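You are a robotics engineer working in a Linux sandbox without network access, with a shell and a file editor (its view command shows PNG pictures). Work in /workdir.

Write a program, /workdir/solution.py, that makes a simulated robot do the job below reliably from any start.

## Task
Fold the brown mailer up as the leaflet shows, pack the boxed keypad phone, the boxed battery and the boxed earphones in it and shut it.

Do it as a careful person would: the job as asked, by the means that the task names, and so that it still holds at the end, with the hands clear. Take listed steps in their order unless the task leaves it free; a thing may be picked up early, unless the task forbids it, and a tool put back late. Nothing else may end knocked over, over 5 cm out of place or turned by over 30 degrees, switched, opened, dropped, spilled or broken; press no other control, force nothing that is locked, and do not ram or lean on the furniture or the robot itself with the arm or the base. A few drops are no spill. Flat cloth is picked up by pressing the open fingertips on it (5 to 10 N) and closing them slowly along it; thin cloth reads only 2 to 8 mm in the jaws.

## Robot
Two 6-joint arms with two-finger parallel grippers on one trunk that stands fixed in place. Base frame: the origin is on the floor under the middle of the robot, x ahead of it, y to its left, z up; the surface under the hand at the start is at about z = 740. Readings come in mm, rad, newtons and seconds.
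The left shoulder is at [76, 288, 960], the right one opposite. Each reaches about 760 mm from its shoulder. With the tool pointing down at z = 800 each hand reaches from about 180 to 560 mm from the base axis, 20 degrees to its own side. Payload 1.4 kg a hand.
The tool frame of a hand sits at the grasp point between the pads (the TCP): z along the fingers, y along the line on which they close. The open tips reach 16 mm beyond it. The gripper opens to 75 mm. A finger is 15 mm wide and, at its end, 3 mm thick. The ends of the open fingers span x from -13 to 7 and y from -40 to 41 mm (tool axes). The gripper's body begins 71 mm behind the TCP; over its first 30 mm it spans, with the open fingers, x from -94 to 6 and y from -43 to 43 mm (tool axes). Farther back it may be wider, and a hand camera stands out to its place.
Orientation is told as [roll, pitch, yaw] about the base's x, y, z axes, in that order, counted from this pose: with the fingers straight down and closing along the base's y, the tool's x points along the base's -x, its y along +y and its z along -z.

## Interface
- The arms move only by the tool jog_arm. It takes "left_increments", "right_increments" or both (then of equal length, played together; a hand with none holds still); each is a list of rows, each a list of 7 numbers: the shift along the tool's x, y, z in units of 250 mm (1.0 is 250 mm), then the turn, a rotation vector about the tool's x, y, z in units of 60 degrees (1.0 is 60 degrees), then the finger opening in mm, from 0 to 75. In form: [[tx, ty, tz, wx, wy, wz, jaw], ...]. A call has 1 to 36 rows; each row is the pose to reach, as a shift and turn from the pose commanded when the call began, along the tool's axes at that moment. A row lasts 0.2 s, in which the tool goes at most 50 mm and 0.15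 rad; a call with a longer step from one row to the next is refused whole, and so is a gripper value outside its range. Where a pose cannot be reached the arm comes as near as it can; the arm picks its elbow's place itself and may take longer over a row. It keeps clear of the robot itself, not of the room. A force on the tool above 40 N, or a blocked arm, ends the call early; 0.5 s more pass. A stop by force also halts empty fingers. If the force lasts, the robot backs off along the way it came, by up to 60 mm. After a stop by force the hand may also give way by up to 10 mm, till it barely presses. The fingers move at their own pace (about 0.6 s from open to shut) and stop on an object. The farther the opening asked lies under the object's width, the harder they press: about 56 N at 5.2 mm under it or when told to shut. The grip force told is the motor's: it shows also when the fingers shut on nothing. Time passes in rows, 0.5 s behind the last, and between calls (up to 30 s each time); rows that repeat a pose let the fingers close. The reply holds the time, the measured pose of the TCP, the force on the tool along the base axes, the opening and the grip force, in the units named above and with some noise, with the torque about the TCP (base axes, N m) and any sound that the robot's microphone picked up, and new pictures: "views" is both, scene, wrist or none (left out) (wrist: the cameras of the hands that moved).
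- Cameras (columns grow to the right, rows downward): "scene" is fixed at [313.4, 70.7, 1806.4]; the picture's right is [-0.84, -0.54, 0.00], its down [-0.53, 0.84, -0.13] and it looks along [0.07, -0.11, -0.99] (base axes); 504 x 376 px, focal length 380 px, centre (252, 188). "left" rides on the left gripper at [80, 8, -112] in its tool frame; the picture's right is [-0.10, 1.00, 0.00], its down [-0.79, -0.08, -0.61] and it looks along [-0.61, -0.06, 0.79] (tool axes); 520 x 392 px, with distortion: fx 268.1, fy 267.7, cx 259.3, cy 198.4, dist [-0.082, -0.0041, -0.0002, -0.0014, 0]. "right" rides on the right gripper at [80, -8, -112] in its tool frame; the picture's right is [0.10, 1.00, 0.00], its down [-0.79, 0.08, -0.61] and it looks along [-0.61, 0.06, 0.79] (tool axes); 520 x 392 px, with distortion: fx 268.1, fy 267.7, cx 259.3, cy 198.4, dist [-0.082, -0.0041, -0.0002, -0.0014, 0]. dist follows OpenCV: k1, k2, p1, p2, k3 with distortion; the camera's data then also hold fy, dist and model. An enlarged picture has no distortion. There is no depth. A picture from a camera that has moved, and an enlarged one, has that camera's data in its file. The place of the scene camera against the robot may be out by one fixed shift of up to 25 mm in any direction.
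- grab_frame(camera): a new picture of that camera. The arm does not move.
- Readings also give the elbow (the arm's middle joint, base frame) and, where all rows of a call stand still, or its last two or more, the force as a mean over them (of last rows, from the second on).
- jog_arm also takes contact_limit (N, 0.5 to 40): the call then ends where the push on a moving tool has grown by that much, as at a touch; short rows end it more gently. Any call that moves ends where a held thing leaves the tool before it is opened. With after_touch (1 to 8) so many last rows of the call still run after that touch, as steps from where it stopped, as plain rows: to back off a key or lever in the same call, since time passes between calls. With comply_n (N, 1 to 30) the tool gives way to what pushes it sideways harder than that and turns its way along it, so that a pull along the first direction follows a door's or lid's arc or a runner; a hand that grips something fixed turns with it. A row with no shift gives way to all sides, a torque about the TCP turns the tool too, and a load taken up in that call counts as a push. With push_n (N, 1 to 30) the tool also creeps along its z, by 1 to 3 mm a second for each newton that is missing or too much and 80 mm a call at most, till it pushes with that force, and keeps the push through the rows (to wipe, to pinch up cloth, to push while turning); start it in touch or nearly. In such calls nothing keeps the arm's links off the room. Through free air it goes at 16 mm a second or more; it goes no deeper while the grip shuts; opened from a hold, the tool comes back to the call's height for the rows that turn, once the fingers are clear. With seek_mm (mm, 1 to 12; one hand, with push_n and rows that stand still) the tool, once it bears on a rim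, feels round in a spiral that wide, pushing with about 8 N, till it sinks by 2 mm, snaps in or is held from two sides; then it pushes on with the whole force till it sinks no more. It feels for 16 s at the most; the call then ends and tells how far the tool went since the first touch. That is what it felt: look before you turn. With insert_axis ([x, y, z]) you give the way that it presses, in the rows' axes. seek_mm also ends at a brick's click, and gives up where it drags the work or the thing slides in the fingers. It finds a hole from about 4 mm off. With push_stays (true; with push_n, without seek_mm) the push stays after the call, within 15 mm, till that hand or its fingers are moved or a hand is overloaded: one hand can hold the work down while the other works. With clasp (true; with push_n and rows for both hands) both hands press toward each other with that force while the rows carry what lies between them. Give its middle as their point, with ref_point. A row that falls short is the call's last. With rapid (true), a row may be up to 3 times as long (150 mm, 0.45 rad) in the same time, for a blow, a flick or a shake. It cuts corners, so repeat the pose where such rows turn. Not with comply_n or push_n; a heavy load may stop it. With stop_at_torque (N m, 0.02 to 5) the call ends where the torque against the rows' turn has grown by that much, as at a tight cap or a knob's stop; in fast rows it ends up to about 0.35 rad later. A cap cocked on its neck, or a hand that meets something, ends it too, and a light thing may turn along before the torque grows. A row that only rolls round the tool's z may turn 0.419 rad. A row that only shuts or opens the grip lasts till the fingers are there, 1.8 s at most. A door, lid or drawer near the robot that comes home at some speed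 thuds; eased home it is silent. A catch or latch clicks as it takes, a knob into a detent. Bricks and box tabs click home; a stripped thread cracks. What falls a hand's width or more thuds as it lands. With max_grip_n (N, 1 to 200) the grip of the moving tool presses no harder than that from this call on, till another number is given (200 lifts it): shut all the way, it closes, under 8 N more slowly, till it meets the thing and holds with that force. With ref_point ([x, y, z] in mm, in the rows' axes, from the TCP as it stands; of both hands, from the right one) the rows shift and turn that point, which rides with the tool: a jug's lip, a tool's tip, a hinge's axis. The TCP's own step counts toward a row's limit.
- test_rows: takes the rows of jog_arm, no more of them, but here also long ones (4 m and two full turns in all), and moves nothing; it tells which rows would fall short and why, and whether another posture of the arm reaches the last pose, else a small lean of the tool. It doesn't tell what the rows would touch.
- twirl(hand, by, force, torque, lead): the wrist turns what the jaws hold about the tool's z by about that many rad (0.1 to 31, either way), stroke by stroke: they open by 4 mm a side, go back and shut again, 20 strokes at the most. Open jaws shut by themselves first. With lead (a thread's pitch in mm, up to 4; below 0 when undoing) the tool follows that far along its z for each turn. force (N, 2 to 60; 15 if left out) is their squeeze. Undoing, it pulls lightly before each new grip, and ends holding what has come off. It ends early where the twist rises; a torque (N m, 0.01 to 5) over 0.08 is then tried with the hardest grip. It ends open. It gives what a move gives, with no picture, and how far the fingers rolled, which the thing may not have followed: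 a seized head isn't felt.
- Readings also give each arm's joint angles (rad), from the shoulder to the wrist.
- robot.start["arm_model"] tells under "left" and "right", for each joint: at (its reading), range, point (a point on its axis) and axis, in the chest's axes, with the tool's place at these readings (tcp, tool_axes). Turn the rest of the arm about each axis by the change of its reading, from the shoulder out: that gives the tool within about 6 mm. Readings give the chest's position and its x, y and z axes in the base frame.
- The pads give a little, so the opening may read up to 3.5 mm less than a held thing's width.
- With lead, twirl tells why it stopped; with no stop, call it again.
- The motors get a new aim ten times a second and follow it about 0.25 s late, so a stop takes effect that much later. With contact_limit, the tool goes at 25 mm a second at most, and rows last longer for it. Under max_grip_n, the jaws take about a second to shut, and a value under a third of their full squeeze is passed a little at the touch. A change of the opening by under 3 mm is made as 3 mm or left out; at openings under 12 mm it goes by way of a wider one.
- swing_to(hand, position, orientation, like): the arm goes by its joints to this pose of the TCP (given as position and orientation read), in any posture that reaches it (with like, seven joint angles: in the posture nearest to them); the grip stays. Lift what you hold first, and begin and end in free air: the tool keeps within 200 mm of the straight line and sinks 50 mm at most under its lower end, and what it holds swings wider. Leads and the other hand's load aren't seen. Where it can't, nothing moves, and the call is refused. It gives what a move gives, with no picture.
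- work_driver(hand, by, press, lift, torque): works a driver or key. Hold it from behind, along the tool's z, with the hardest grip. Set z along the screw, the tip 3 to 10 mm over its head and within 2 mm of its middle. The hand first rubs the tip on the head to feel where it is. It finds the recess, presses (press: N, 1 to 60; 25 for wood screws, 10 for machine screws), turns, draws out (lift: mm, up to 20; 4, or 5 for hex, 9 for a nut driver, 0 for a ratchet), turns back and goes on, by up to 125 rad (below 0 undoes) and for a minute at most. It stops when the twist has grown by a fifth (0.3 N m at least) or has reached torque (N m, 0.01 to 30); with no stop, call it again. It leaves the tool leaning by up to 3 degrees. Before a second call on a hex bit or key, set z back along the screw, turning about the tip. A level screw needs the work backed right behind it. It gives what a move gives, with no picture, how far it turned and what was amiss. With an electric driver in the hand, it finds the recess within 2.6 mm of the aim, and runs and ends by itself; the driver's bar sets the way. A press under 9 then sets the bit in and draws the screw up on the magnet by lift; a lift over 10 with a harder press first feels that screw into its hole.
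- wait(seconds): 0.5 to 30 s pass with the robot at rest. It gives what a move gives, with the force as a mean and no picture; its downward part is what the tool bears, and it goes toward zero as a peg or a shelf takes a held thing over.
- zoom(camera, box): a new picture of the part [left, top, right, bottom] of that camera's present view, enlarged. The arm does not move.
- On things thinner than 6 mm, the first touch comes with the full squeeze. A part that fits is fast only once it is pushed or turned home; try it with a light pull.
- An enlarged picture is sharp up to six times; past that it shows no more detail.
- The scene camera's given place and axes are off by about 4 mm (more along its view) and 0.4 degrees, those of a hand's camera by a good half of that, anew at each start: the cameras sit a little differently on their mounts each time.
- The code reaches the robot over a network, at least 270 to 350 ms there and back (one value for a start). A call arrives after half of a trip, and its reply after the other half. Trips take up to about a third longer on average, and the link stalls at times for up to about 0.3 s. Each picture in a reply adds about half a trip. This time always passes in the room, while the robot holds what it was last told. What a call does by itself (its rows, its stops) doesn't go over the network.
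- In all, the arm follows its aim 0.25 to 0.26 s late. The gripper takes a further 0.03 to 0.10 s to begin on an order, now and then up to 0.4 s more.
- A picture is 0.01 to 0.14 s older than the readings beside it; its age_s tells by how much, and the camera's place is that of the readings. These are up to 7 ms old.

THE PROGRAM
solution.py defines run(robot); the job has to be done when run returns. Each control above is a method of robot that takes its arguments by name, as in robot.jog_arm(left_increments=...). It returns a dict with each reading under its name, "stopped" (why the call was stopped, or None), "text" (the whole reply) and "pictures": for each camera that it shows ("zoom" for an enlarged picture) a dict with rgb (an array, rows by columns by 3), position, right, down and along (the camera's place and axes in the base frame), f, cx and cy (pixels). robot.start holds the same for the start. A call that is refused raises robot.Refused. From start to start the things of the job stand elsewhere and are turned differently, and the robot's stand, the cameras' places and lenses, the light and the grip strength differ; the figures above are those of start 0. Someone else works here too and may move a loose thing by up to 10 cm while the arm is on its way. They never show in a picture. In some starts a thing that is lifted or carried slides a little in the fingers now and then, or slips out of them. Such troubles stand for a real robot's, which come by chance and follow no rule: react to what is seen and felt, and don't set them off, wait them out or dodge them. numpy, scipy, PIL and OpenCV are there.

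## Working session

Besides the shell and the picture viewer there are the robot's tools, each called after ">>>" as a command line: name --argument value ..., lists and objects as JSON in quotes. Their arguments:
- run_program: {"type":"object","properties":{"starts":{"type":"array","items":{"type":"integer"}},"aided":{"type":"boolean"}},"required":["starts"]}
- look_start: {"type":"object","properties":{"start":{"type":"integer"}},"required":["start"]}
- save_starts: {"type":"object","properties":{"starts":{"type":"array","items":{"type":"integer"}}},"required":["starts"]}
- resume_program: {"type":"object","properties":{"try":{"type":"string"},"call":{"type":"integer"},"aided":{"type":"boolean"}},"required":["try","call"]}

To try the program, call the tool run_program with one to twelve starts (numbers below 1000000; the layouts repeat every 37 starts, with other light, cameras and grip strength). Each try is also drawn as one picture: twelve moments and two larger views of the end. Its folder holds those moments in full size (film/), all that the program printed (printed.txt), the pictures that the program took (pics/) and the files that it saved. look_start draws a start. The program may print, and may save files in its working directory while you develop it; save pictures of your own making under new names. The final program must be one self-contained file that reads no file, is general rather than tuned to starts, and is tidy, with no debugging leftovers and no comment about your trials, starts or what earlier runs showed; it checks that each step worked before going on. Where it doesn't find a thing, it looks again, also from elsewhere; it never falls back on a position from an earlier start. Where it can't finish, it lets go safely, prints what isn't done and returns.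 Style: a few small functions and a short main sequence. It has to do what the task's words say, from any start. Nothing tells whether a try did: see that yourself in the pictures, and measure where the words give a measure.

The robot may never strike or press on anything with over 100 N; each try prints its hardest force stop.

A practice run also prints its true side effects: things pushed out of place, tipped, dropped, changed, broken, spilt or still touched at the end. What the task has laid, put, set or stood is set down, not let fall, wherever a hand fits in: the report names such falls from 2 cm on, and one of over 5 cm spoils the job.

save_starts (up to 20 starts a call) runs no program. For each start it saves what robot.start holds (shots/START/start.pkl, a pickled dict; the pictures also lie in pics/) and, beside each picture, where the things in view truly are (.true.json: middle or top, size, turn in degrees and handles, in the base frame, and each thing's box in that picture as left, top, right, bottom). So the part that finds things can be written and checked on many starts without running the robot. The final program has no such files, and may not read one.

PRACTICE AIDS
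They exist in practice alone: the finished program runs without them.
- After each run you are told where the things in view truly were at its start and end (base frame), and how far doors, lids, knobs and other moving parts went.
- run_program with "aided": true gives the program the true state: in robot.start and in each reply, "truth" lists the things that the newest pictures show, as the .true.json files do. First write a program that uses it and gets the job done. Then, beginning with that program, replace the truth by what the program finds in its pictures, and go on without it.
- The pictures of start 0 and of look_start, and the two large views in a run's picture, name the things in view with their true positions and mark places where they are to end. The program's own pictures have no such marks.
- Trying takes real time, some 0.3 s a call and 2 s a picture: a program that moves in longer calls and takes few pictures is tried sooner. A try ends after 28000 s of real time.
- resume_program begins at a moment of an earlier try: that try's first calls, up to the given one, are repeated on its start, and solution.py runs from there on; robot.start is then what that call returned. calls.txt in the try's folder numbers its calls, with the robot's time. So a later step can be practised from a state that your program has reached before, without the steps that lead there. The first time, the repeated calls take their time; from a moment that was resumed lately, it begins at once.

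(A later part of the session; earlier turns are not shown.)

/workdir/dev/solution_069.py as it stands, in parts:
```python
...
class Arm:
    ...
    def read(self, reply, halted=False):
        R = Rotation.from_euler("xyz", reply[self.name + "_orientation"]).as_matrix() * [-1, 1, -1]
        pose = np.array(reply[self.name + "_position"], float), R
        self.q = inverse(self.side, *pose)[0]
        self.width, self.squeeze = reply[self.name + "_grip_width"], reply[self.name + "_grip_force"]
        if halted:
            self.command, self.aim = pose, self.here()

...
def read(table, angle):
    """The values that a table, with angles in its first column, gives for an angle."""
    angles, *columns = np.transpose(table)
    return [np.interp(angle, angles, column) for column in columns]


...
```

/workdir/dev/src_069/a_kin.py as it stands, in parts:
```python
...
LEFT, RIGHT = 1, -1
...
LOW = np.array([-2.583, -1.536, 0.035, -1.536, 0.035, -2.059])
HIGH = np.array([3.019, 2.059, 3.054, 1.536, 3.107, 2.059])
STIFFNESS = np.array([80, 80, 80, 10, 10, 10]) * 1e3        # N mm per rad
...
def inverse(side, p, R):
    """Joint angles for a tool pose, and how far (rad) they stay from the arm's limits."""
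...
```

```bash
cd /workdir; ls runs | tail -5; cat dev/sec.sh; dev/sec.sh 069 60 2 60 230
```

```text
069_start78
069_start82
069_start88
069_start91
069_start96
#!/bin/bash
# dev/sec.sh 064 37 6 [lines]: section 6 of the notes
sed -n "/^## $3 /,/^== checkpoint s$3 /p" /workdir/runs/$1_start$2/notes.txt | cut -c1-${5:-190} | head -${4:-60}
## 2 raising the back wall
102  see 366 (407.3 -123.1) 13.0 /(417 -121) 13 bac=-0.1/None
105  see 370 (418.6 -114.2) 13.5 /(427 -113) 14 bac=0.0/None
112  see 165 (420.5 -113.8) 12.4 /(428 -113) 13 beL=4.9/5.6
119  see 171 (421.9 -114.3) 11.6 /(429 -114) 12 beL=27.0/28.6
123 3 l(111 92 13) F(-0.1 -3.2 3.9) w75.1 g2 M(432 -115) h10 t0 beL=38 bac=8.9
139 pried l(84 91 46) F(-4.6 -5.6 4.8) w75.1 g2 M(431 -116) h11 t0 beL=55.5 bac=56.6
141  see 132 (422.3 -117.0) 10.5 /(431 -116) 11 bac=21.8/22.0 beL=27.4/29.0
144  see 278 (421.9 -116.8) 10.6 /(431 -116) 11 bac=21.7/None
151 55 l(141 108 93) F(-0.5 -1.5 1.7) r(-33 23 2) F(1.3 0.1 -13.3) M(433 -116) h10 t0 wL=13.9 beL=28.9 bac=47.8 lid=3.6
154 75 l(103 108 121) F(-2.0 -0.6 1.2) r(-34 21 3) F(3.6 0.3 -14.6)  wL=12.3 bac=67.4 lid=5.4
157 95 l(53 108 127) F(-1.6 -0.2 -0.5) r(-34 23 4) F(4.5 0.2 -12.5)  wL=10.4 bac=91.9
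161 122 l(-1 108 112) F(-2.5 -1.2 -2.1) r(-34 23 7) F(8.6 0.1 -13.9) M(433 -116) h11 t5 wL=14.3 fro=5.2 bac=111.6 lid=10 oL=-10.8
163  see 84 (427.2 -119.1) 10.2 /(433 -116) 11 bac=52.8/53.0 beL=23.2/27.6 beR=-0.4/0.1
168 75 l(95 108 116) F(-0.7 -0.3 -0.2) r(0 190 1) F(0.8 -2.7 -14.8) w65.9 g0 M(433 -116) h11 t1 wL=6.9 beL=27.6 lid=0.9 oL=-0 bac=71.9
171 95 l(56 107 127) F(-0.6 -0.4 0.1) r(-1 190 1) F(0.9 -2.6 -14.8) w65.9 g0 M(425 -116) h13 t0 bac=85.1
175 122 l(-3 109 108) F(-0.9 -0.3 -0.3) r(-4 188 1) F(1.0 -2.6 -14.8) w65.9 g0 M(396 -118) h20 t0 bac=94.4
181 132 l(1 70 73) F(-1.2 -1.2 -2.1) r(-5 188 1) F(1.1 -2.5 -14.9) w65.9 g0 M(388 -119) h22 t0 wL=4.9 lid=1.3 bac=92.2
185 142 l(20 31 40) F(-0.3 -0.8 -1.4) r(-5 188 1) F(1.0 -2.5 -14.8) w65.9 g0 M(387 -120) h22 t0 bac=93.2 lid=2.9
188 155 l(11 29 27) F(-0.4 -0.8 0.1) r(-6 188 0) F(1.1 -2.5 -14.8) w65.9 g0 M(380 -121) h24 t0 
192 170 l(2 32 10) F(-0.7 -0.1 1.3) r(-7 187 0) F(1.2 -2.5 -15.0) w65.9 g0 M(367 -124) h28 t1 bac=89 oR=1.2 fro=1.2
194  see 28 (376.5 -99.0) 14.4 /(360 -126) 29 bac=50.0/None beL=37.6/27.6 beR=-3.7/0.0
194 TROUBLE the mailer is not where it was @raise_wall:1105 push_back:1060 measure:749 l(29 159 171) F(0.2 -0.3 -0.8) r(22 218 0) F(1.3 -2.3 -14.9) w65.9 g0 M(360 -126) h29 t0 oR=-0 lid=0.9
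204  see 255 (352.0 -127.4) 28.7 /(360 -126) 29 
204 found 255 (352.0 -127.4) 28.7  bac=52.8
205  see 162 (350.6 -127.0) 28.7 /(360 -126) 29 bac=52.8/None
208  see 180 (414.8 -113.1) 18.9 /(423 -110) 19 bac=46.8/None
211  see 175 (418.7 -111.4) 14.8 /(426 -109) 15 bac=46.1/None
217 75 l(97 108 118) F(-0.4 -0.3 0.5) r(-35 21 3) F(4.1 0.5 -14.9) M(426 -109) h15 t0 wL=7 bac=72.5 oL=-0
220 95 l(56 108 127) F(-1.1 -0.1 -0.8) r(-36 21 4) F(6.6 0.6 -14.8) M(427 -109) h15 t0 bac=90.8 lid=2.2
224 122 l(-3 108 111) F(-1.8 -1.1 -2.0) r(-33 22 6) F(6.0 0.3 -11.7) M(429 -108) h17 t3 wL=10 fro=3.1 bac=114.3 lid=7.6 oL=-12
226  see 64 (422.7 -110.6) 16.5 /(429 -107) 17 bac=55.9/56.4 beL=22.6/26.5 beR=-0.9/0.0
232 75 l(96 108 119) F(-0.0 0.0 0.3) r(-1 189 3) F(0.9 -2.7 -15.6) w65.5 g0 M(429 -107) h17 t1 wL=6.1 beL=26.5 lid=1 bac=73 oL=-0
235 95 l(56 108 127) F(-0.8 -0.8 -0.3) r(-1 188 3) F(0.9 -2.7 -15.7) w65.5 g0 M(429 -107) h17 t0 
239 122 l(-4 108 109) F(-0.6 -1.0 -0.4) r(-4 186 3) F(1.0 -2.5 -15.8) w65.7 g0 M(395 -112) h26 t0 oL=-1.3 bac=97.1
246 132 l(1 72 73) F(-1.3 -0.9 -2.0) r(-5 186 3) F(1.1 -2.5 -15.7) w65.5 g0 M(390 -114) h27 t0 wL=4.9 lid=1.3
251 142 l(16 28 40) F(-0.3 -0.7 -1.6) r(-5 186 3) F(1.1 -2.5 -15.8) w65.5 g0 M(388 -114) h28 t0 bac=96.2 lid=2.6
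254 155 l(10 32 25) F(-0.6 -0.4 0.7) r(-5 185 2) F(1.1 -2.5 -15.6) w65.7 g0 M(383 -116) h29 t0 fro=1.1
258 170 l(3 32 12) F(-0.7 -0.6 1.1) r(-7 185 2) F(1.2 -2.5 -15.7) w65.7 g0 M(371 -119) h32 t1 bac=93.8 oR=1.2
260  see 91 (359.2 -123.1) 33.4 /(365 -121) 34 bac=56.9/None beL=20.6/26.5 beR=-0.9/-0.3
263  see 175 (358.8 -123.3) 33.5 /(365 -121) 34 bac=56.5/None
266  see 184 (405.0 -111.1) 17.8 /(413 -109) 18 bac=51.1/None
269  see 180 (414.4 -112.5) 15.0 /(422 -110) 15 bac=50.8/None
274 75 l(95 107 117) F(-0.6 0.2 0.4) r(-35 21 3) F(3.0 0.7 -13.6) M(422 -110) h16 t0 wL=6.9 oR=0.1 bac=73.6 lid=0.8 oL=-0
277 95 l(57 108 126) F(-1.1 0.2 -0.5) r(-36 21 4) F(6.1 0.6 -14.5)  bac=90.6 lid=1.9
281 122 l(-3 108 110) F(-1.7 -0.6 -1.2) r(-31 21 6) F(4.2 0.1 -10.0) M(425 -107) h18 t2 wL=9.3 fro=2.4 bac=114.9 lid=6.7 oL=-11.7
283  see 73 (419.0 -111.1) 17.8 /(426 -107) 18 bac=58.8/58.4 beL=20.8/25.4 beR=-0.2/-0.3
288 75 l(95 108 118) F(0.2 -0.5 0.3) r(-1 189 4) F(1.1 -2.9 -16.2) w65.5 g0 M(425 -108) h18 t0 wL=5.9 beL=25.4 lid=1 bac=73.5 oL=-0
291 95 l(57 107 127) F(-0.8 -0.3 -0.1) r(-1 189 4) F(1.1 -2.9 -16.2) w65.5 g0  
295 122 l(-3 109 108) F(-1.1 -0.4 -0.8) r(-4 187 3) F(1.3 -2.8 -16.3) w65.5 g0 M(392 -113) h27 t0 oL=-1.4 bac=97.5
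302 132 l(1 71 73) F(-1.4 -0.6 -2.0) r(-5 187 3) F(1.4 -2.8 -16.5) w65.5 g0 M(387 -114) h28 t0 wL=4.9 lid=1.5 bac=98.9
307 142 l(16 29 35) F(-0.1 -0.4 -0.7) r(-5 187 3) F(1.4 -2.8 -16.4) w65.5 g0 M(386 -115) h28 t0 bac=97.8
310 155 l(10 30 26) F(-0.7 -0.2 0.7) r(-6 187 3) F(1.5 -2.8 -16.5) w65.5 g0 M(380 -116) h30 t0 fro=1
314 170 l(5 29 16) F(-0.6 -0.3 0.4) r(-7 186 3) F(1.5 -2.8 -16.4) w65.5 g0 M(369 -120) h33 t0 bac=94.7
316  see 77 (356.1 -121.3) 33.8 /(364 -122) 34 bac=59.0/None beL=19.5/25.4 beR=-0.5/-0.5
319  see 177 (355.6 -123.8) 34.1 /(364 -122) 34 bac=58.0/None
322  see 188 (407.2 -112.0) 17.4 /(415 -109) 18 bac=52.3/None
327 75 l(95 107 118) F(-0.6 0.2 0.2) r(-1 188 4) F(1.1 -2.8 -16.1) w65.3 g0 M(415 -109) h18 t1 wL=6.3 lid=0.5 oL=0 bac=73.1
330 95 l(56 108 127) F(-0.9 0.1 -0.3) r(-1 188 4) F(1.1 -2.8 -16.1) w65.3 g0 M(414 -109) h18 t0 lid=1.8
334 122 l(-3 109 108) F(-1.0 -0.2 -0.3) r(-4 186 4) F(1.3 -2.7 -16.4) w65.5 g0 M(384 -114) h26 t0 lid=2.7 oL=-2.5 bac=99.5
```

```bash
cd /workdir; dev/sec.sh 069 62 2 50 230
```

```text
## 2 raising the back wall
215  see 392 (442.6 -166.5) 4.7 /(444 -164) 5 bac=-0.2/None
222  see 165 (444.5 -165.1) 4.8 /(444 -164) 5 beL=1.7/2.3
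229  see 163 (444.5 -165.9) 4.6 /(445 -164) 4 beL=7.8/8.6
233 3 l(107 94 9) F(1.0 -4.6 2.9) w75.0 g0 M(446 -164) h4 t0 beL=30.5 bac=6.5
247 pried l(85 90 45) F(-4.3 -4.0 5.5) w75.0 g0 M(447 -164) h3 t0 beL=22.9 bac=59.4
249  see 142 (446.1 -167.3) 3.4 /(447 -164) 3 bac=23.2/23.4 beL=13.0/13.8
252  see 262 (445.5 -166.7) 3.3 /(447 -164) 3 bac=22.9/None
255  see 268 (447.1 -165.0) 5.2 /(448 -163) 5 bac=22.1/None
264 55 l(142 108 92) F(-0.5 -1.3 1.8) r(-32 23 3) F(1.3 -0.2 -14.3) M(450 -163) h4 t0 wL=12.7 beL=13.8 bac=47.8 lid=3.3 rL=-1.1
267 75 l(104 108 121) F(-1.8 -0.3 1.3) r(-32 24 3) F(2.0 -0.3 -13.4) M(450 -164) h4 t0 wL=10.9 bac=67.4 lid=5.6
270 95 l(52 108 127) F(-1.2 -0.8 -0.5) r(-32 25 4) F(2.8 -0.3 -11.8) M(450 -163) h4 t0 wL=9.2 bac=91.8
274 122 l(-4 107 110) F(-1.1 0.4 -1.3) r(-29 24 7) F(4.1 -0.3 -11.5) M(451 -163) h4 t3 fro=2.9 bac=116.3 lid=6.8 oL=-5 rL=0.6 iL=-1.3
276  see 109 (450.3 -167.4) 4.5 /(451 -163) 4 bac=55.6/55.0 beL=10.1/12.5 beR=0.6/0.6
282 75 l(97 107 117) F(-0.1 -0.5 0.7) r(2 190 5) F(1.2 -2.8 -16.5) w66.0 g0 M(451 -163) h4 t2 wL=4.8 lid=0.9 oL=-0 bac=71.8
285 95 l(56 108 126) F(-0.4 -0.7 -0.1) r(2 190 5) F(1.2 -2.8 -16.4) w65.8 g0 M(450 -163) h4 t0 lid=1.9 bac=90.7
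289 122 l(-2 108 111) F(-0.7 -1.1 -1.1) r(1 189 5) F(1.2 -2.7 -16.5) w66.0 g0 M(439 -162) h7 t1 oL=-3.3 lid=3.7
293 132 l(1 69 70) F(-1.3 0.3 -1.2) r(-0 188 5) F(1.2 -2.6 -16.3) w66.0 g0 M(426 -161) h11 t0 wL=3.2 lid=2.8 bac=112.7
299 142 l(18 33 39) F(0.0 -0.1 -1.0) r(-2 187 4) F(1.3 -2.5 -16.4) w66.0 g0 M(408 -161) h15 t0 bac=100.1 oL=-1.1
302 155 l(9 32 24) F(-0.1 -0.3 0.8) r(-3 186 4) F(1.3 -2.5 -16.3) w66.0 g0 M(403 -161) h17 t0 bac=102.7 fro=1.2
306 170 l(5 32 11) F(-0.2 -0.3 0.7) r(-4 186 4) F(1.3 -2.5 -16.4) w66.0 g0 M(397 -162) h18 t0 
308  see 99 (387.8 -167.4) 20.7 /(388 -163) 21 bac=59.2/None beL=8.7/11.7 beR=-0.2/0.6
311  see 180 (385.8 -165.0) 20.6 /(388 -163) 21 bac=59.9/None
314  see 200 (438.1 -163.7) 14.5 /(438 -161) 15 bac=55.2/None
317  see 202 (438.2 -162.9) 14.0 /(439 -160) 14 bac=53.4/None
323 75 l(96 107 119) F(-0.2 -0.3 0.6) r(1 187 10) F(2.2 -2.6 -19.1) w65.2 g0 M(439 -160) h14 t2 wL=4.5 oR=1.1 lid=0.3 oL=0 bac=73
326 95 l(57 108 128) F(-0.5 -0.7 -0.0) r(1 187 10) F(2.2 -2.6 -19.1) w65.2 g0 M(439 -160) h14 t0 oR=-0 lid=1.6 bac=90.7
330 122 l(-2 108 109) F(-1.1 -0.5 -1.5) r(1 187 10) F(2.2 -2.6 -19.1) w65.2 g0 M(439 -160) h14 t1 wL=7.4 wR=-1.3 oL=-4.7 lid=4.2
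334 132 l(5 68 72) F(-1.8 -0.5 -2.3) r(1 186 10) F(2.0 -2.5 -19.0) w65.2 g0 M(429 -160) h17 t0 wL=3.2 lid=2.9 bac=120.4 wR=-2.9
339 142 l(19 33 37) F(-1.5 -0.3 -1.9) r(1 185 9) F(1.9 -2.4 -18.9) w65.2 g0 M(422 -160) h19 t0 bac=123.4 lid=-0.6 beL=8 wR=-1.1 oL=-4
343 155 l(4 29 28) F(-0.2 -0.1 0.6) r(-2 183 9) F(2.2 -2.3 -19.3) w65.2 g0 M(388 -166) h28 t0 bac=98.2 lid=0.9 beL=10 oL=-1.5
347 170 l(8 34 10) F(-0.3 0.6 1.6) r(-2 183 9) F(2.2 -2.3 -19.3) w65.2 g0  
349  see 85 (383.6 -172.3) 30.4 /(383 -167) 30 bac=66.8/None beL=4.0/10.0 beR=0.4/0.6
352  see 178 (380.9 -170.7) 30.5 /(383 -167) 30 bac=67.0/None
355  see 219 (411.2 -163.9) 20.8 /(412 -161) 21 bac=62.8/None
358  see 211 (425.8 -161.8) 15.8 /(427 -159) 16 bac=62.4/None
365 95 l(51 109 125) F(-0.6 -0.7 -0.7) r(0 187 10) F(2.3 -2.7 -19.4) w65.6 g0 M(427 -159) h16 t0 oL=-0 bac=94
369 122 l(-1 108 109) F(-0.8 -0.5 -1.2) r(0 187 10) F(2.3 -2.7 -19.4) w65.6 g0 M(424 -159) h17 t0 wL=6.2 oL=-3.6 lid=2.9
373 132 l(4 69 71) F(-1.6 -0.3 -1.8) r(1 186 10) F(2.1 -2.6 -19.2) w65.6 g0 M(415 -159) h19 t0 wL=3.2 bac=120.4 wR=-4.6
376 142 l(18 33 38) F(-1.7 -0.1 -2.1) r(1 185 10) F(2.1 -2.5 -19.2) w65.6 g0 M(408 -159) h21 t0 lid=-1 wR=-1.9
380 155 l(6 26 32) F(-0.3 0.3 0.9) r(-1 183 10) F(2.2 -2.3 -19.4) w65.6 g0 M(377 -166) h30 t0 bac=97.1 lid=0.8 oL=-1.5
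384 170 l(6 32 14) F(-0.0 -0.0 1.0) r(-1 183 10) F(2.2 -2.3 -19.4) w65.6 g0  
386  see 76 (371.9 -172.3) 32.1 /(371 -167) 32 bac=66.8/None beL=9.2/10.0 beR=0.2/0.5
389  see 180 (370.6 -171.3) 32.1 /(371 -167) 32 bac=66.8/None
392  see 211 (424.5 -159.3) 17.2 /(426 -157) 17 bac=61.4/None
395  see 199 (431.6 -160.2) 14.7 /(433 -157) 15 bac=61.5/None
403 95 l(53 108 126) F(-0.3 -1.9 -0.1) r(1 189 10) F(1.9 -3.0 -18.8) w65.2 g0 M(433 -157) h15 t0 oL=-0 bac=92.8
407 122 l(-1 107 110) F(-0.5 -0.7 -0.9) r(1 189 10) F(1.9 -3.0 -18.8) w65.2 g0  oL=-4 lid=3.1
411 132 l(3 69 70) F(-1.5 -0.2 -2.1) r(1 187 10) F(1.9 -2.8 -18.8) w65.2 g0 M(422 -157) h18 t0 wL=3.2 bac=121.9 wR=-2.1
416 142 l(17 34 42) F(-1.7 -0.2 -2.7) r(1 187 10) F(1.9 -2.8 -18.9) w65.2 g0 M(419 -157) h19 t0 bac=125.1 lid=-1.4
```

```bash
cd /workdir; for s in 61 130 91 82 64; do echo == $s; dev/sec.sh 069 $s 2 40 200 | grep -E "^[0-9]+ (75|95|122|132|142|155|170) " | tail -7; done; cat dev/replay.py | head -60
```

```text
== 61
95 75 l(98 107 119) F(-0.7 0.0 -0.1) r(-2 192 4) F(1.5 -3.6 -17.6) w65.8 g0  wL=3.1 lid=0.9 oL=-0 bac=73.4
98 95 l(55 108 128) F(-1.1 -0.4 -0.3) r(-2 192 4) F(1.5 -3.6 -17.7) w65.8 g0 M(368 24) h2 t0 oR=-0 lid=2
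102 122 l(-3 108 109) F(-1.7 -0.6 -1.3) r(-2 192 4) F(1.5 -3.6 -17.7) w65.8 g0 M(368 24) h2 t1 wL=5.8 beL=9 oL=-3.7 rL=1.9 lid=5.3
106 132 l(3 68 74) F(-1.1 -0.2 -2.0) r(-2 192 4) F(1.5 -3.6 -17.7) w65.8 g0 M(367 24) h2 t1 wL=1.5 beL=4.3 oL=-2.6 bac=129.8
111 142 l(24 28 39) F(-0.9 -3.0 -6.9) r(-2 192 4) F(1.4 -3.5 -17.5) w65.8 g0 M(367 24) h2 t0 bac=138.8 lid=1.3 beR=-8.5 beL=-9.7 oL=0
115 155 l(21 25 29) F(-5.1 -0.9 -10.8) r(-2 192 4) F(1.4 -3.6 -17.6) w65.8 g0  bac=145.4 beL=-20.3 beR=-19.4
119 170 l(17 26 23) F(-4.1 -2.9 -22.4) r(-1 192 4) F(1.4 -3.6 -17.5) w65.8 g0  bac=152.2 beL=-41.1 beR=-41
== 130
93 75 l(98 107 120) F(-1.2 0.1 -0.1) r(-3 191 5) F(1.2 -3.2 -16.9) w66.2 g0  wL=3 lid=1 oL=0 bac=73.4
96 95 l(55 108 127) F(-1.8 0.2 0.0) r(-3 191 5) F(1.2 -3.2 -16.9) w66.2 g0 M(421 2) h-2 t0 oR=-0 rL=1.2
100 122 l(-4 107 110) F(-1.6 0.0 -0.8) r(-3 191 5) F(1.2 -3.2 -16.9) w66.2 g0 M(421 2) h-2 t1 wL=4.9 beL=8.3 oL=-3.3 lid=5.1
104 132 l(3 68 72) F(-1.0 -0.1 -1.5) r(-3 191 5) F(1.2 -3.2 -16.9) w66.2 g0 M(420 2) h-2 t1 wL=1.5 beL=3.7 oL=-2.3 bac=130.7
109 142 l(23 27 38) F(-1.4 -2.9 -6.4) r(-3 191 4) F(1.1 -3.2 -16.9) w66.2 g0 M(420 2) h-2 t0 bac=137.9 lid=1.2 beR=-5.6 beL=-5.3 oL=0.1
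113 155 l(21 26 29) F(-5.7 -0.7 -10.2) r(-3 191 4) F(1.1 -3.2 -16.9) w66.2 g0  bac=144.2 beR=-16.9 beL=-17.9
117 170 l(17 28 21) F(-5.1 -1.8 -21.1) r(-3 191 5) F(1.1 -3.2 -16.9) w66.2 g0  bac=150.7 beL=-35.6 beR=-35.6
== 91
98 75 l(99 107 121) F(0.4 -0.7 0.3) r(-2 193 3) F(1.1 -3.3 -16.3) w65.9 g0  wL=3.5 beL=13.1 lid=1 oL=0 bac=72.8
101 95 l(53 109 125) F(-0.0 -0.9 -0.3) r(-2 193 3) F(1.0 -3.3 -16.3) w65.9 g0 M(412 -26) h1 t0 oR=-0 rL=1.2
105 122 l(-1 107 112) F(-1.4 -0.1 -0.9) r(-2 193 3) F(1.0 -3.3 -16.3) w65.9 g0 M(412 -26) h1 t1 wL=5.7 oR=1.4 oL=-5.6 lid=5 rL=2.6
109 132 l(1 70 71) F(-1.2 -0.4 -2.0) r(-2 193 3) F(1.1 -3.3 -16.3) w65.9 g0 M(411 -26) h1 t1 wL=2.3 beL=3.4 oL=-2.2 bac=131.3 rL=1.6
113 142 l(22 28 38) F(-1.4 -3.2 -6.8) r(-2 193 3) F(1.0 -3.3 -16.2) w65.9 g0 M(411 -26) h1 t0 bac=138.2 lid=1.5 beR=-5.5 beL=-5.1 oL=0
117 155 l(22 25 29) F(-6.1 -0.6 -9.9) r(-2 193 3) F(1.0 -3.3 -16.1) w65.9 g0  bac=144 beL=-17.6 beR=-16.7
121 170 l(16 27 21) F(-5.9 -1.4 -20.4) r(-2 193 3) F(1.0 -3.3 -16.2) w65.9 g0  bac=150.5 beL=-34.7 beR=-34.7
== 82
104 75 l(98 107 122) F(0.6 -1.1 0.0) r(-3 191 3) F(1.1 -3.0 -16.2) w66.3 g0 M(403 0) h2 t2 wL=3.2 lid=0.9 oL=-0 rL=1.2
107 95 l(55 108 125) F(-0.3 -0.6 -0.5) r(-3 191 3) F(1.1 -3.0 -16.2) w66.3 g0 M(403 0) h2 t0 oR=-0 lid=2
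111 122 l(-3 108 110) F(-1.3 -0.9 -1.5) r(-3 191 3) F(1.1 -3.0 -16.2) w66.3 g0 M(403 0) h2 t1 wL=5.6 beL=9 oL=-3.6 lid=5.2
115 132 l(2 67 72) F(-1.2 -0.4 -2.4) r(-3 191 3) F(1.1 -3.0 -16.1) w66.3 g0 M(402 0) h2 t1 wL=1.5 beL=4.1 bac=131.1
120 142 l(20 30 39) F(-1.3 -3.3 -7.3) r(-3 191 3) F(1.1 -3.0 -16.1) w66.3 g0 M(402 0) h2 t0 bac=140.6 lid=1.3 beL=-9 beR=-8.7 oL=0
124 155 l(21 27 29) F(-5.5 -1.7 -11.4) r(-3 191 3) F(1.1 -3.0 -16.1) w66.3 g0  bac=145.7 beL=-21.2 beR=-20.7
128 170 l(17 28 23) F(-4.5 -3.4 -21.7) r(-3 191 3) F(1.0 -3.0 -16.0) w66.3 g0  bac=152.4 beL=-41.4 beR=-41.4
== 64
160 75 l(97 107 120) F(-1.2 1.4 -1.1) r(3 187 2) F(0.8 -2.1 -14.7) w65.9 g0 M(434 -120) h9 t1 wL=6.6 lid=0.9 bac=72 oL=0
163 95 l(56 108 126) F(-1.4 1.2 -1.4) r(3 187 2) F(0.8 -2.1 -14.6) w65.9 g0 M(434 -120) h9 t0 bac=91
167 122 l(-3 108 110) F(-1.6 1.6 -1.4) r(3 187 2) F(0.8 -2.1 -14.7) w65.9 g0 M(434 -120) h9 t1 wL=8.2 oR=1.1 oL=-5.6 lid=4.8
171 132 l(2 69 71) F(-0.7 0.8 -1.3) r(3 187 2) F(0.7 -2.1 -14.7) w65.9 g0  wL=5.2 beL=3.5 oL=-2.2 bac=130.3
176 142 l(20 27 40) F(-0.4 -2.9 -6.6) r(3 187 2) F(0.7 -2.1 -14.7) w65.9 g0 M(434 -120) h9 t0 bac=138.2 lid=1.6 beR=-6.4 beL=-6.3 oL=0 fro=1.3
180 155 l(18 24 30) F(-3.9 0.9 -10.2) r(3 187 2) F(0.7 -2.1 -14.7) w65.9 g0  bac=144.9 beR=-18.3 beL=-19.2
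184 170 l(13 26 19) F(-3.4 0.2 -20.6) r(3 187 2) F(0.7 -2.1 -14.7) w65.9 g0  bac=152.1 beL=-40.3 beR=-40.3
# python dev/replay.py 069:61 STEP from to [sides] [panels] : rerun a step of solution_069 on the logged replies, printing aims and forces
import sys,os,pickle,glob,tempfile
run,start=sys.argv[1].split(':'); step=int(sys.argv[2]); a,b=map(int,sys.argv[3:5]); sides=sys.argv[5]; panels=sys.argv[6:]
d='/workdir/runs/%s_start%s'%(run,start); L={r['n']:r for r in pickle.load(open(d+'/log.pkl','rb'))}
os.chdir(tempfile.mkdtemp()); exec(open('/workdir/dev/solution_%s.py'%run).read())
n0=pickle.load(open(d+'/ck_s%d.pkl'%(step-1),'rb'))['n']
def get(n):
    f=d+'/p%04d.pkl'%n
    return pickle.load(open(f,'rb')) if os.path.exists(f) else L[n]
class R:
    Refused=Exception; n=n0; start=[L[k] for k in sorted(L) if k<=n0 and 'left_position' in L[k]][-1]
    def __getattr__(s,k):
        def call(**kw):
            s.n+=1
            if s.n>b+1: raise SystemExit
            return get(s.n)
        return call
job=begin(R(),('%s_start%s/'%(run,start),'s%d'%(step-1))) if 0 else None
import glob as _g; _gg=_g.glob; _g.glob=lambda p:[d+'/ck_s%d.pkl'%(step-1)]
job=begin(R(),('x','y')); _g.glob=_gg
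_m=Arms.move
def mv(self,ways,*x,**k):
    r=_m(self,ways,*x,**k); n=G['spy'].n; box=job.box
    if a<=n<=b:
        T={short(k):v for k,v in true_angles(G['spy'].last).items()}; P=true_pose(G['spy'].last); W=yaw(-box.heading)
        print(n,*['%s aim%s f%s tip%s F%s w%.0f |'%(c,fmt(box.local(s,self[s].aim.point)),fmt(W@np.array(self[s].aim.force,float)*[1,s,1],1),fmt(box.local(s,self[s].tip())),fmt(W@self[s].force()*[1,s,1],1),self[s].width) for c in sides for s in [{'l':1,'r':-1}[c]]],*['%s=%s'%(p,T.get(p)) for p in panels],'M%s %d t%d'%(fmt(P[0][:2]),P[1],P[2]) if P else '')
    return r
Arms.move=mv
try: achieve(job,*STEPS[step][1:])
except SystemExit: pass
```

```bash
cd /workdir; cat src/a_kin.py | sed -n 1,85p; cat > /tmp/hold.py <<'E'
import sys,pickle,numpy as np,os,tempfile
os.chdir(tempfile.mkdtemp()); exec(open('/workdir/dev/solution_069.py').read())
for start,ns in (('60',(168,232)),('62',(282,323)),('64',(160,)),('61',(95,)),('130',(93,)),('91',(98,))):
    d='/workdir/runs/069_start%s'%start; L={r['n']:r for r in pickle.load(open(d+'/log.pkl','rb'))}
    ck=pickle.load(open(d+'/ck_s1.pkl','rb'))
    for n in ns:
        r=L[n]; R=Rotation.from_euler("xyz", r["right_orientation"]).as_matrix()*[-1,1,-1]
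        q=inverse(RIGHT,np.array(r['right_position']),R)[0]
        print(start,n,'q',np.round(q,2),'y-axis',np.round(R[:,1],3),'z',np.round(R[:,2],2), r['right_position'], r['right_wrist_torque'])
print(LOW,HIGH,STIFFNESS, ck.keys())
E
python /tmp/hold.py
```

```text
"""Fold a flat mailer into a box, pack three boxed goods in it and shut it."""
import re
from dataclasses import dataclass, replace
from itertools import chain, product

import cv2
import numpy as np
from scipy.ndimage import map_coordinates
from scipy.spatial.transform import Rotation

TABLE = 740.0
LEFT, RIGHT = 1, -1
NAME = {LEFT: "left", RIGHT: "right"}
UP = np.array([0.0, 0.0, 1.0])


class Failed(Exception):
    """A step did not work and cannot be put right."""


def unit(v):
    return np.asarray(v, float) / np.linalg.norm(v)


def rot(vector):
    return Rotation.from_rotvec(vector).as_matrix()


def rotvec(matrix):
    return Rotation.from_matrix(matrix).as_rotvec()


def yaw(degrees):
    return rot(UP * np.radians(degrees))


def sincos(degrees):
    return np.sin(np.radians(degrees)), np.cos(np.radians(degrees))


def axes(aim, lens):
    """Tool axes: fingers along `aim`, the hand's camera on the side of `lens`."""
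    z = unit(aim)
    y = unit(np.cross(z, lens))
    return np.c_[np.cross(y, z), y, z]


# ---------------------------------------------------------------- arm kinematics

LOW = np.array([-2.583, -1.536, 0.035, -1.536, 0.035, -2.059])
HIGH = np.array([3.019, 2.059, 3.054, 1.536, 3.107, 2.059])
STIFFNESS = np.array([80, 80, 80, 10, 10, 10]) * 1e3        # N mm per rad


def forward(side, q):
    """Tool place, tool axes, and a point on and the direction of each joint's axis."""
    points = np.array([[60, 300, 919], [80, 300, 960], [80, 300, 1224], [20, 300, 1469],
                       [20, 300, 1543], [20, 300, 1543], [64, 133.7, 1543]]) * [1, side, 1]
    hinges = np.array([[0, 0, -side], [0, 1, 0], [0, 1, 0], [0, 1, 0], [-side, 0, 0], [0, 1, 0.0]])
    R, p = np.eye(3), np.zeros(3)
    for i, turn in enumerate(rot(hinges * q[:, None])):
        place = R @ points[i] + p
        hinges[i] = R @ hinges[i]
        R = R @ turn
        p, points[i] = place - R @ points[i], place
    return R @ points[6] + p, R @ [[1, 0, 0], [0, 0, -side], [0, side, 0]], points[:6], hinges


def inverse(side, p, R):
    """Joint angles for a tool pose, and how far (rad) they stay from the arm's limits."""
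    wrist = p - R @ [44, 0, 166.3] - [60, 300 * side, 960]
    bearing = np.arctan2(wrist[1], wrist[0])
    x, _, z = (rot(-bearing * UP) @ R).T
    pitch = (np.arctan2(z[0], z[2]) + 0.5) % (2 * np.pi) - 0.5
    q5 = np.arccos(np.clip(-side * z[1], -1, 1))
    x = rot([side * q5, 0, 0]) @ rot([0, -pitch, 0]) @ x
    out = np.hypot(*wrist[:2]) - 20 - 74 * np.sin(pitch)
    rise = wrist[2] - 74 * np.cos(pitch)
    stretch = (out ** 2 + rise ** 2 - 264 ** 2 - 252.24 ** 2) / (2 * 264 * 252.24)
    bend = np.arccos(np.clip(stretch, -1, 1))
    q2 = np.arctan2(out, rise) - np.arctan2(252.24 * np.sin(bend), 264 + 252.24 * np.cos(bend))
    q3 = bend + np.arctan2(60, 245)
    q = np.array([-side * bearing, q2, q3, pitch - q2 - q3, q5, np.arctan2(-x[2], x[0])])
    return q, min(*(q - LOW), *(HIGH - q), 2 * (0.97 - stretch))

60 168 q [-0.18  0.78  1.68  0.73  1.01 -2.  ] y-axis [-0.97 -0.18 -0.18] z [ 0.05  0.53 -0.84] [477.1, -318.7, 759.6] [0.0, 0.69, 0.03]
60 232 q [-0.12  0.76  1.7   0.65  1.03 -2.01] y-axis [-0.94 -0.24 -0.25] z [ 0.09  0.51 -0.85] [491.5, -301.6, 764.3] [-0.05, 0.77, 0.06]
62 282 q [-0.3   0.87  1.51  0.94  0.98 -1.92] y-axis [-1.    0.01 -0.02] z [ 0.02  0.57 -0.82] [466.3, -365.6, 759.4] [-0.04, 0.5, 0.11]
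62 323 q [-0.24  0.75  1.71  0.66  1.02 -1.9 ] y-axis [-0.98 -0.04 -0.19] z [ 0.14  0.5  -0.85] [480.7, -352.2, 764.1] [-0.08, 0.59, 0.09]
64 160 q [-0.17  0.87  1.54  0.91  1.   -2.04] y-axis [-0.97 -0.21 -0.08] z [-0.05  0.56 -0.83] [472.5, -315.1, 755.0] [0.04, 0.25, -0.06]
61 95 q [ 0.2   0.54  2.16  0.35  0.97 -1.38] y-axis [-1.   -0.05  0.01] z [-0.03  0.57 -0.82] [371.3, -177.0, 756.7] [0.06, -0.5, -0.05]
130 93 q [ 0.11  0.68  1.9   0.56  0.98 -1.35] y-axis [-0.99  0.07  0.12] z [-0.06  0.55 -0.83] [407.9, -204.5, 753.7] [0.1, -0.17, 0.22]
91 98 q [ 0.04  0.62  2.    0.5   0.97 -1.51] y-axis [-1.    0.01  0.01] z [-0.    0.57 -0.82] [409.1, -228.6, 756.1] [0.09, -0.09, 0.01]
[-2.58 -1.54  0.04 -1.54  0.04 -2.06] [3.02 2.06 3.05 1.54 3.11 2.06] [80000. 80000. 80000. 10000. 10000. 10000.] dict_keys(['n', 'arms', 'box', 'sight', 'scene', 'rest'])
```

```bash
cd /workdir; dev/sec.sh 069 64 3 50 220; dev/sec.sh 069 61 3 30 220; cat dev/x33.py | head -50
```

```text
## 3 raising the front wall
189  see 260 (421.4 -118.8) 9.7 /(430 -120) 10 fro=1.9/None
192  see 262 (469.7 -66.7) 4.8 /(478 -69) 5 fro=1.5/None
196 3 l(-118 107 -10) F(1.9 -7.5 3.0) w75.1 g0 M(478 -74) h9 t0 feL=-6.6 bac=84.4 beR=-21.6
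214 pried l(-68 92 46) F(-0.7 2.7 1.6) w75.1 g0 M(484 -81) h9 t0 feL=71.3 bac=83.5 fro=0.9
216  see 126 (474.9 -78.9) 8.7 /(484 -81) 9 fro=1.1/0.0 feL=0.0/None
219  see 255 (475.5 -79.1) 8.7 /(484 -80) 9 fro=0.4/None
222  see 286 (476.8 -63.2) 4.7 /(486 -66) 5 fro=0.7/None
226 3 l(-110 89 11) F(0.3 -0.9 3.3) w75.1 g1 M(486 -66) h5 t0 feL=47.4 fro=9
249 pried l(-68 90 49) F(3.2 -5.1 0.9) w75.1 g1 M(489 -65) h3 t0 feL=62.1 fro=75.5
251  see 118 (478.4 -61.9) 3.5 /(489 -65) 3 fro=39.6/40.6 feL=33.0/47.9
254  see 294 (479.1 -62.8) 3.5 /(489 -65) 3 fro=39.6/None
304 peak l(-15 59 34) F(7.9 -9.0 -19.5) r(41 30 5) F(-2.6 -3.5 -6.6) M(522 -78) h-11 t0 feL=45.7 fro=93.4
307  see 309 (511.2 -75.3) -11.2 /(520 -77) -11 fro=52.1/None feL=35.7/45.6 feR=0.3/0.8
348 peak l(-19 65 4) F(2.7 -0.3 -6.4) r(41 29 6) F(-2.5 -3.3 -7.2) M(557 -88) h-28 t0 feL=43.8
351  see 364 (548.1 -84.5) -27.6 /(556 -86) -28 fro=51.2/54.1 feL=44.3/43.8 feR=0.3/0.7
353  see 162 (570.5 -94.7) -29.3 /(556 -86) -28 fro=38.9/54.1
356  see 173 (481.6 -44.4) -8.7 /(496 -58) -8 fro=57.6/None
359  see 264 (489.2 -62.3) -0.1 /(499 -65) 0 fro=52.0/None
397 peak l(-18 64 7) F(1.7 0.8 -2.2) r(40 30 6) F(-1.7 -3.5 -7.4) M(536 -80) h-18 t0 bac=80.6 fro=90.4 feL=42.6
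400  see 313 (525.7 -78.2) -17.3 /(536 -79) -18 fro=50.4/None feL=56.9/42.6 feR=1.4/0.7
  STOP 402 stopped in row 9 (left hand): the arm was blocked; the commanded pose is now the measured one
402 TROUBLE an arm met something unforeseen @raise_wall:1091 survey:968 measure:748 views:743 move:713 l(-101 183 142) F(0.0 0.0 0.0) r(-31 185 127) F(0.0 -0.0 0.0) M(536 -79) h-18 t0 
412  see 203 (529.7 -78.3) -17.3 /(536 -79) -18 
412 found 203 (529.7 -78.3) -17.3  fro=54.2
  STOP 413 stopped in row 8 (left hand): the force on the tool passed its limit at 40 N (the readings are from 
413 TROUBLE an arm met something unforeseen @raise_wall:1091 survey:968 measure:748 views:743 move:713 l(-160 246 147) F(0.0 0.0 0.0) r(-97 241 146) F(0.0 -0.0 0.0)  
  STOP 415 stopped in row 5 (left hand): the arm was blocked; the commanded pose is now the measured one
423  see 211 (529.0 -78.0) -17.3 /(536 -79) -18 
423 found 211 (529.0 -78.0) -17.3  
  STOP 424 stopped in row 8 (left hand): the force on the tool passed its limit at 40 N (the readings are from 
424 TROUBLE an arm met something unforeseen @raise_wall:1091 survey:968 measure:748 views:743 move:713 l(-141 228 151) F(0.0 0.0 0.0) r(-85 234 145) F(0.0 -0.0 0.0)  
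  STOP 426 stopped in row 3 (left hand): the arm was blocked; the commanded pose is now the measured one
434  see 211 (528.6 -78.3) -17.3 /(536 -79) -18 
434 found 211 (528.6 -78.3) -17.3  
  STOP 435 stopped in row 8 (left hand): the arm was blocked; the commanded pose is now the measured one
435 TROUBLE an arm met something unforeseen @raise_wall:1091 survey:968 measure:748 views:743 move:713 l(-142 234 148) F(0.0 0.0 0.0) r(-87 234 146) F(0.0 -0.0 0.0)  
FAILED raising the front wall
## 3 raising the front wall
124  see 497 (359.0 20.0) 2.9 /(364 25) 3 fro=0.7/None
127  see 415 (450.0 21.0) -0.5 /(454 26) 0 fro=1.0/None
134  see 196 (450.6 21.9) -0.2 /(454 26) 0 feL=14.9/15.5
138 3 l(-108 95 10) F(1.4 -5.3 2.2) w74.9 g0 M(454 26) h0 t0 feL=22.6 bac=84.3 fro=8.2 beR=-21.5 lid=0.3 rL=-0.1
154 pried l(-68 92 47) F(4.5 -7.4 3.9) w74.9 g0 M(457 27) h-1 t0 feL=47.5 fro=71.2
156  see 190 (452.0 21.3) -1.9 /(457 27) -1 fro=34.6/35.9 feL=24.5/25.1
159  see 445 (453.2 21.9) -1.8 /(457 27) -1 fro=34.7/None
210 peak l(-14 60 16) F(6.6 -5.0 -17.0) r(28 24 6) F(1.3 -3.5 -10.1) M(460 28) h-3 t0 feL=-74.9 fro=160 feR=-74.9 rL=1.2 beL=-21.4
213  see 504 (455.9 23.5) -2.7 /(460 28) -3 fro=93.7/None feL=-35.2/-33.6 feR=-38.1/-41.3
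   real 1041
== checkpoint s3 214 t=457
exec(open('/workdir/dev/x23.py').read().replace('def main','def main23').replace("print(","(lambda *a:0)("))
def main(job):
    global OFF
    _d.clearance=lambda *a:{}
    import re
    for off in eval(o['offs']):
        OFF=off; job.box.angle={k:0. for k in job.box.angle}; arms.out.clear(); arms.all.clear(); job.__dict__.pop('measure',None); _d.TAB.clear()
        main23(job)
        W={};T={};M={}
        for k,rec,_ in arms.out:
            for key,(v,t) in rec.items():
                if key==(1,'y'): W[k]=max(W.get(k,0),-v)
                if isinstance(key,tuple) and key[1]=='t': T[k+t[0]]=max(T.get(k+t[0],0),-v)
                if isinstance(key,tuple) and key[1]=='m' and v<0.04: M[k+t[0]]=min(M.get(k+t[0],(9,)),(v,t))
                if key=='g' and v<10: M[k+'g']=(v,t)
        print(off,'\n  W',*['%s=%d'%x for x in W.items() if x[1]>495],'\n  T',*['%s=%d'%x for x in T.items() if x[1]>5],'\n  M',*['%s=%s'%(k,v[1]) for k,v in M.items()],flush=True)
    arms.out.clear()
```

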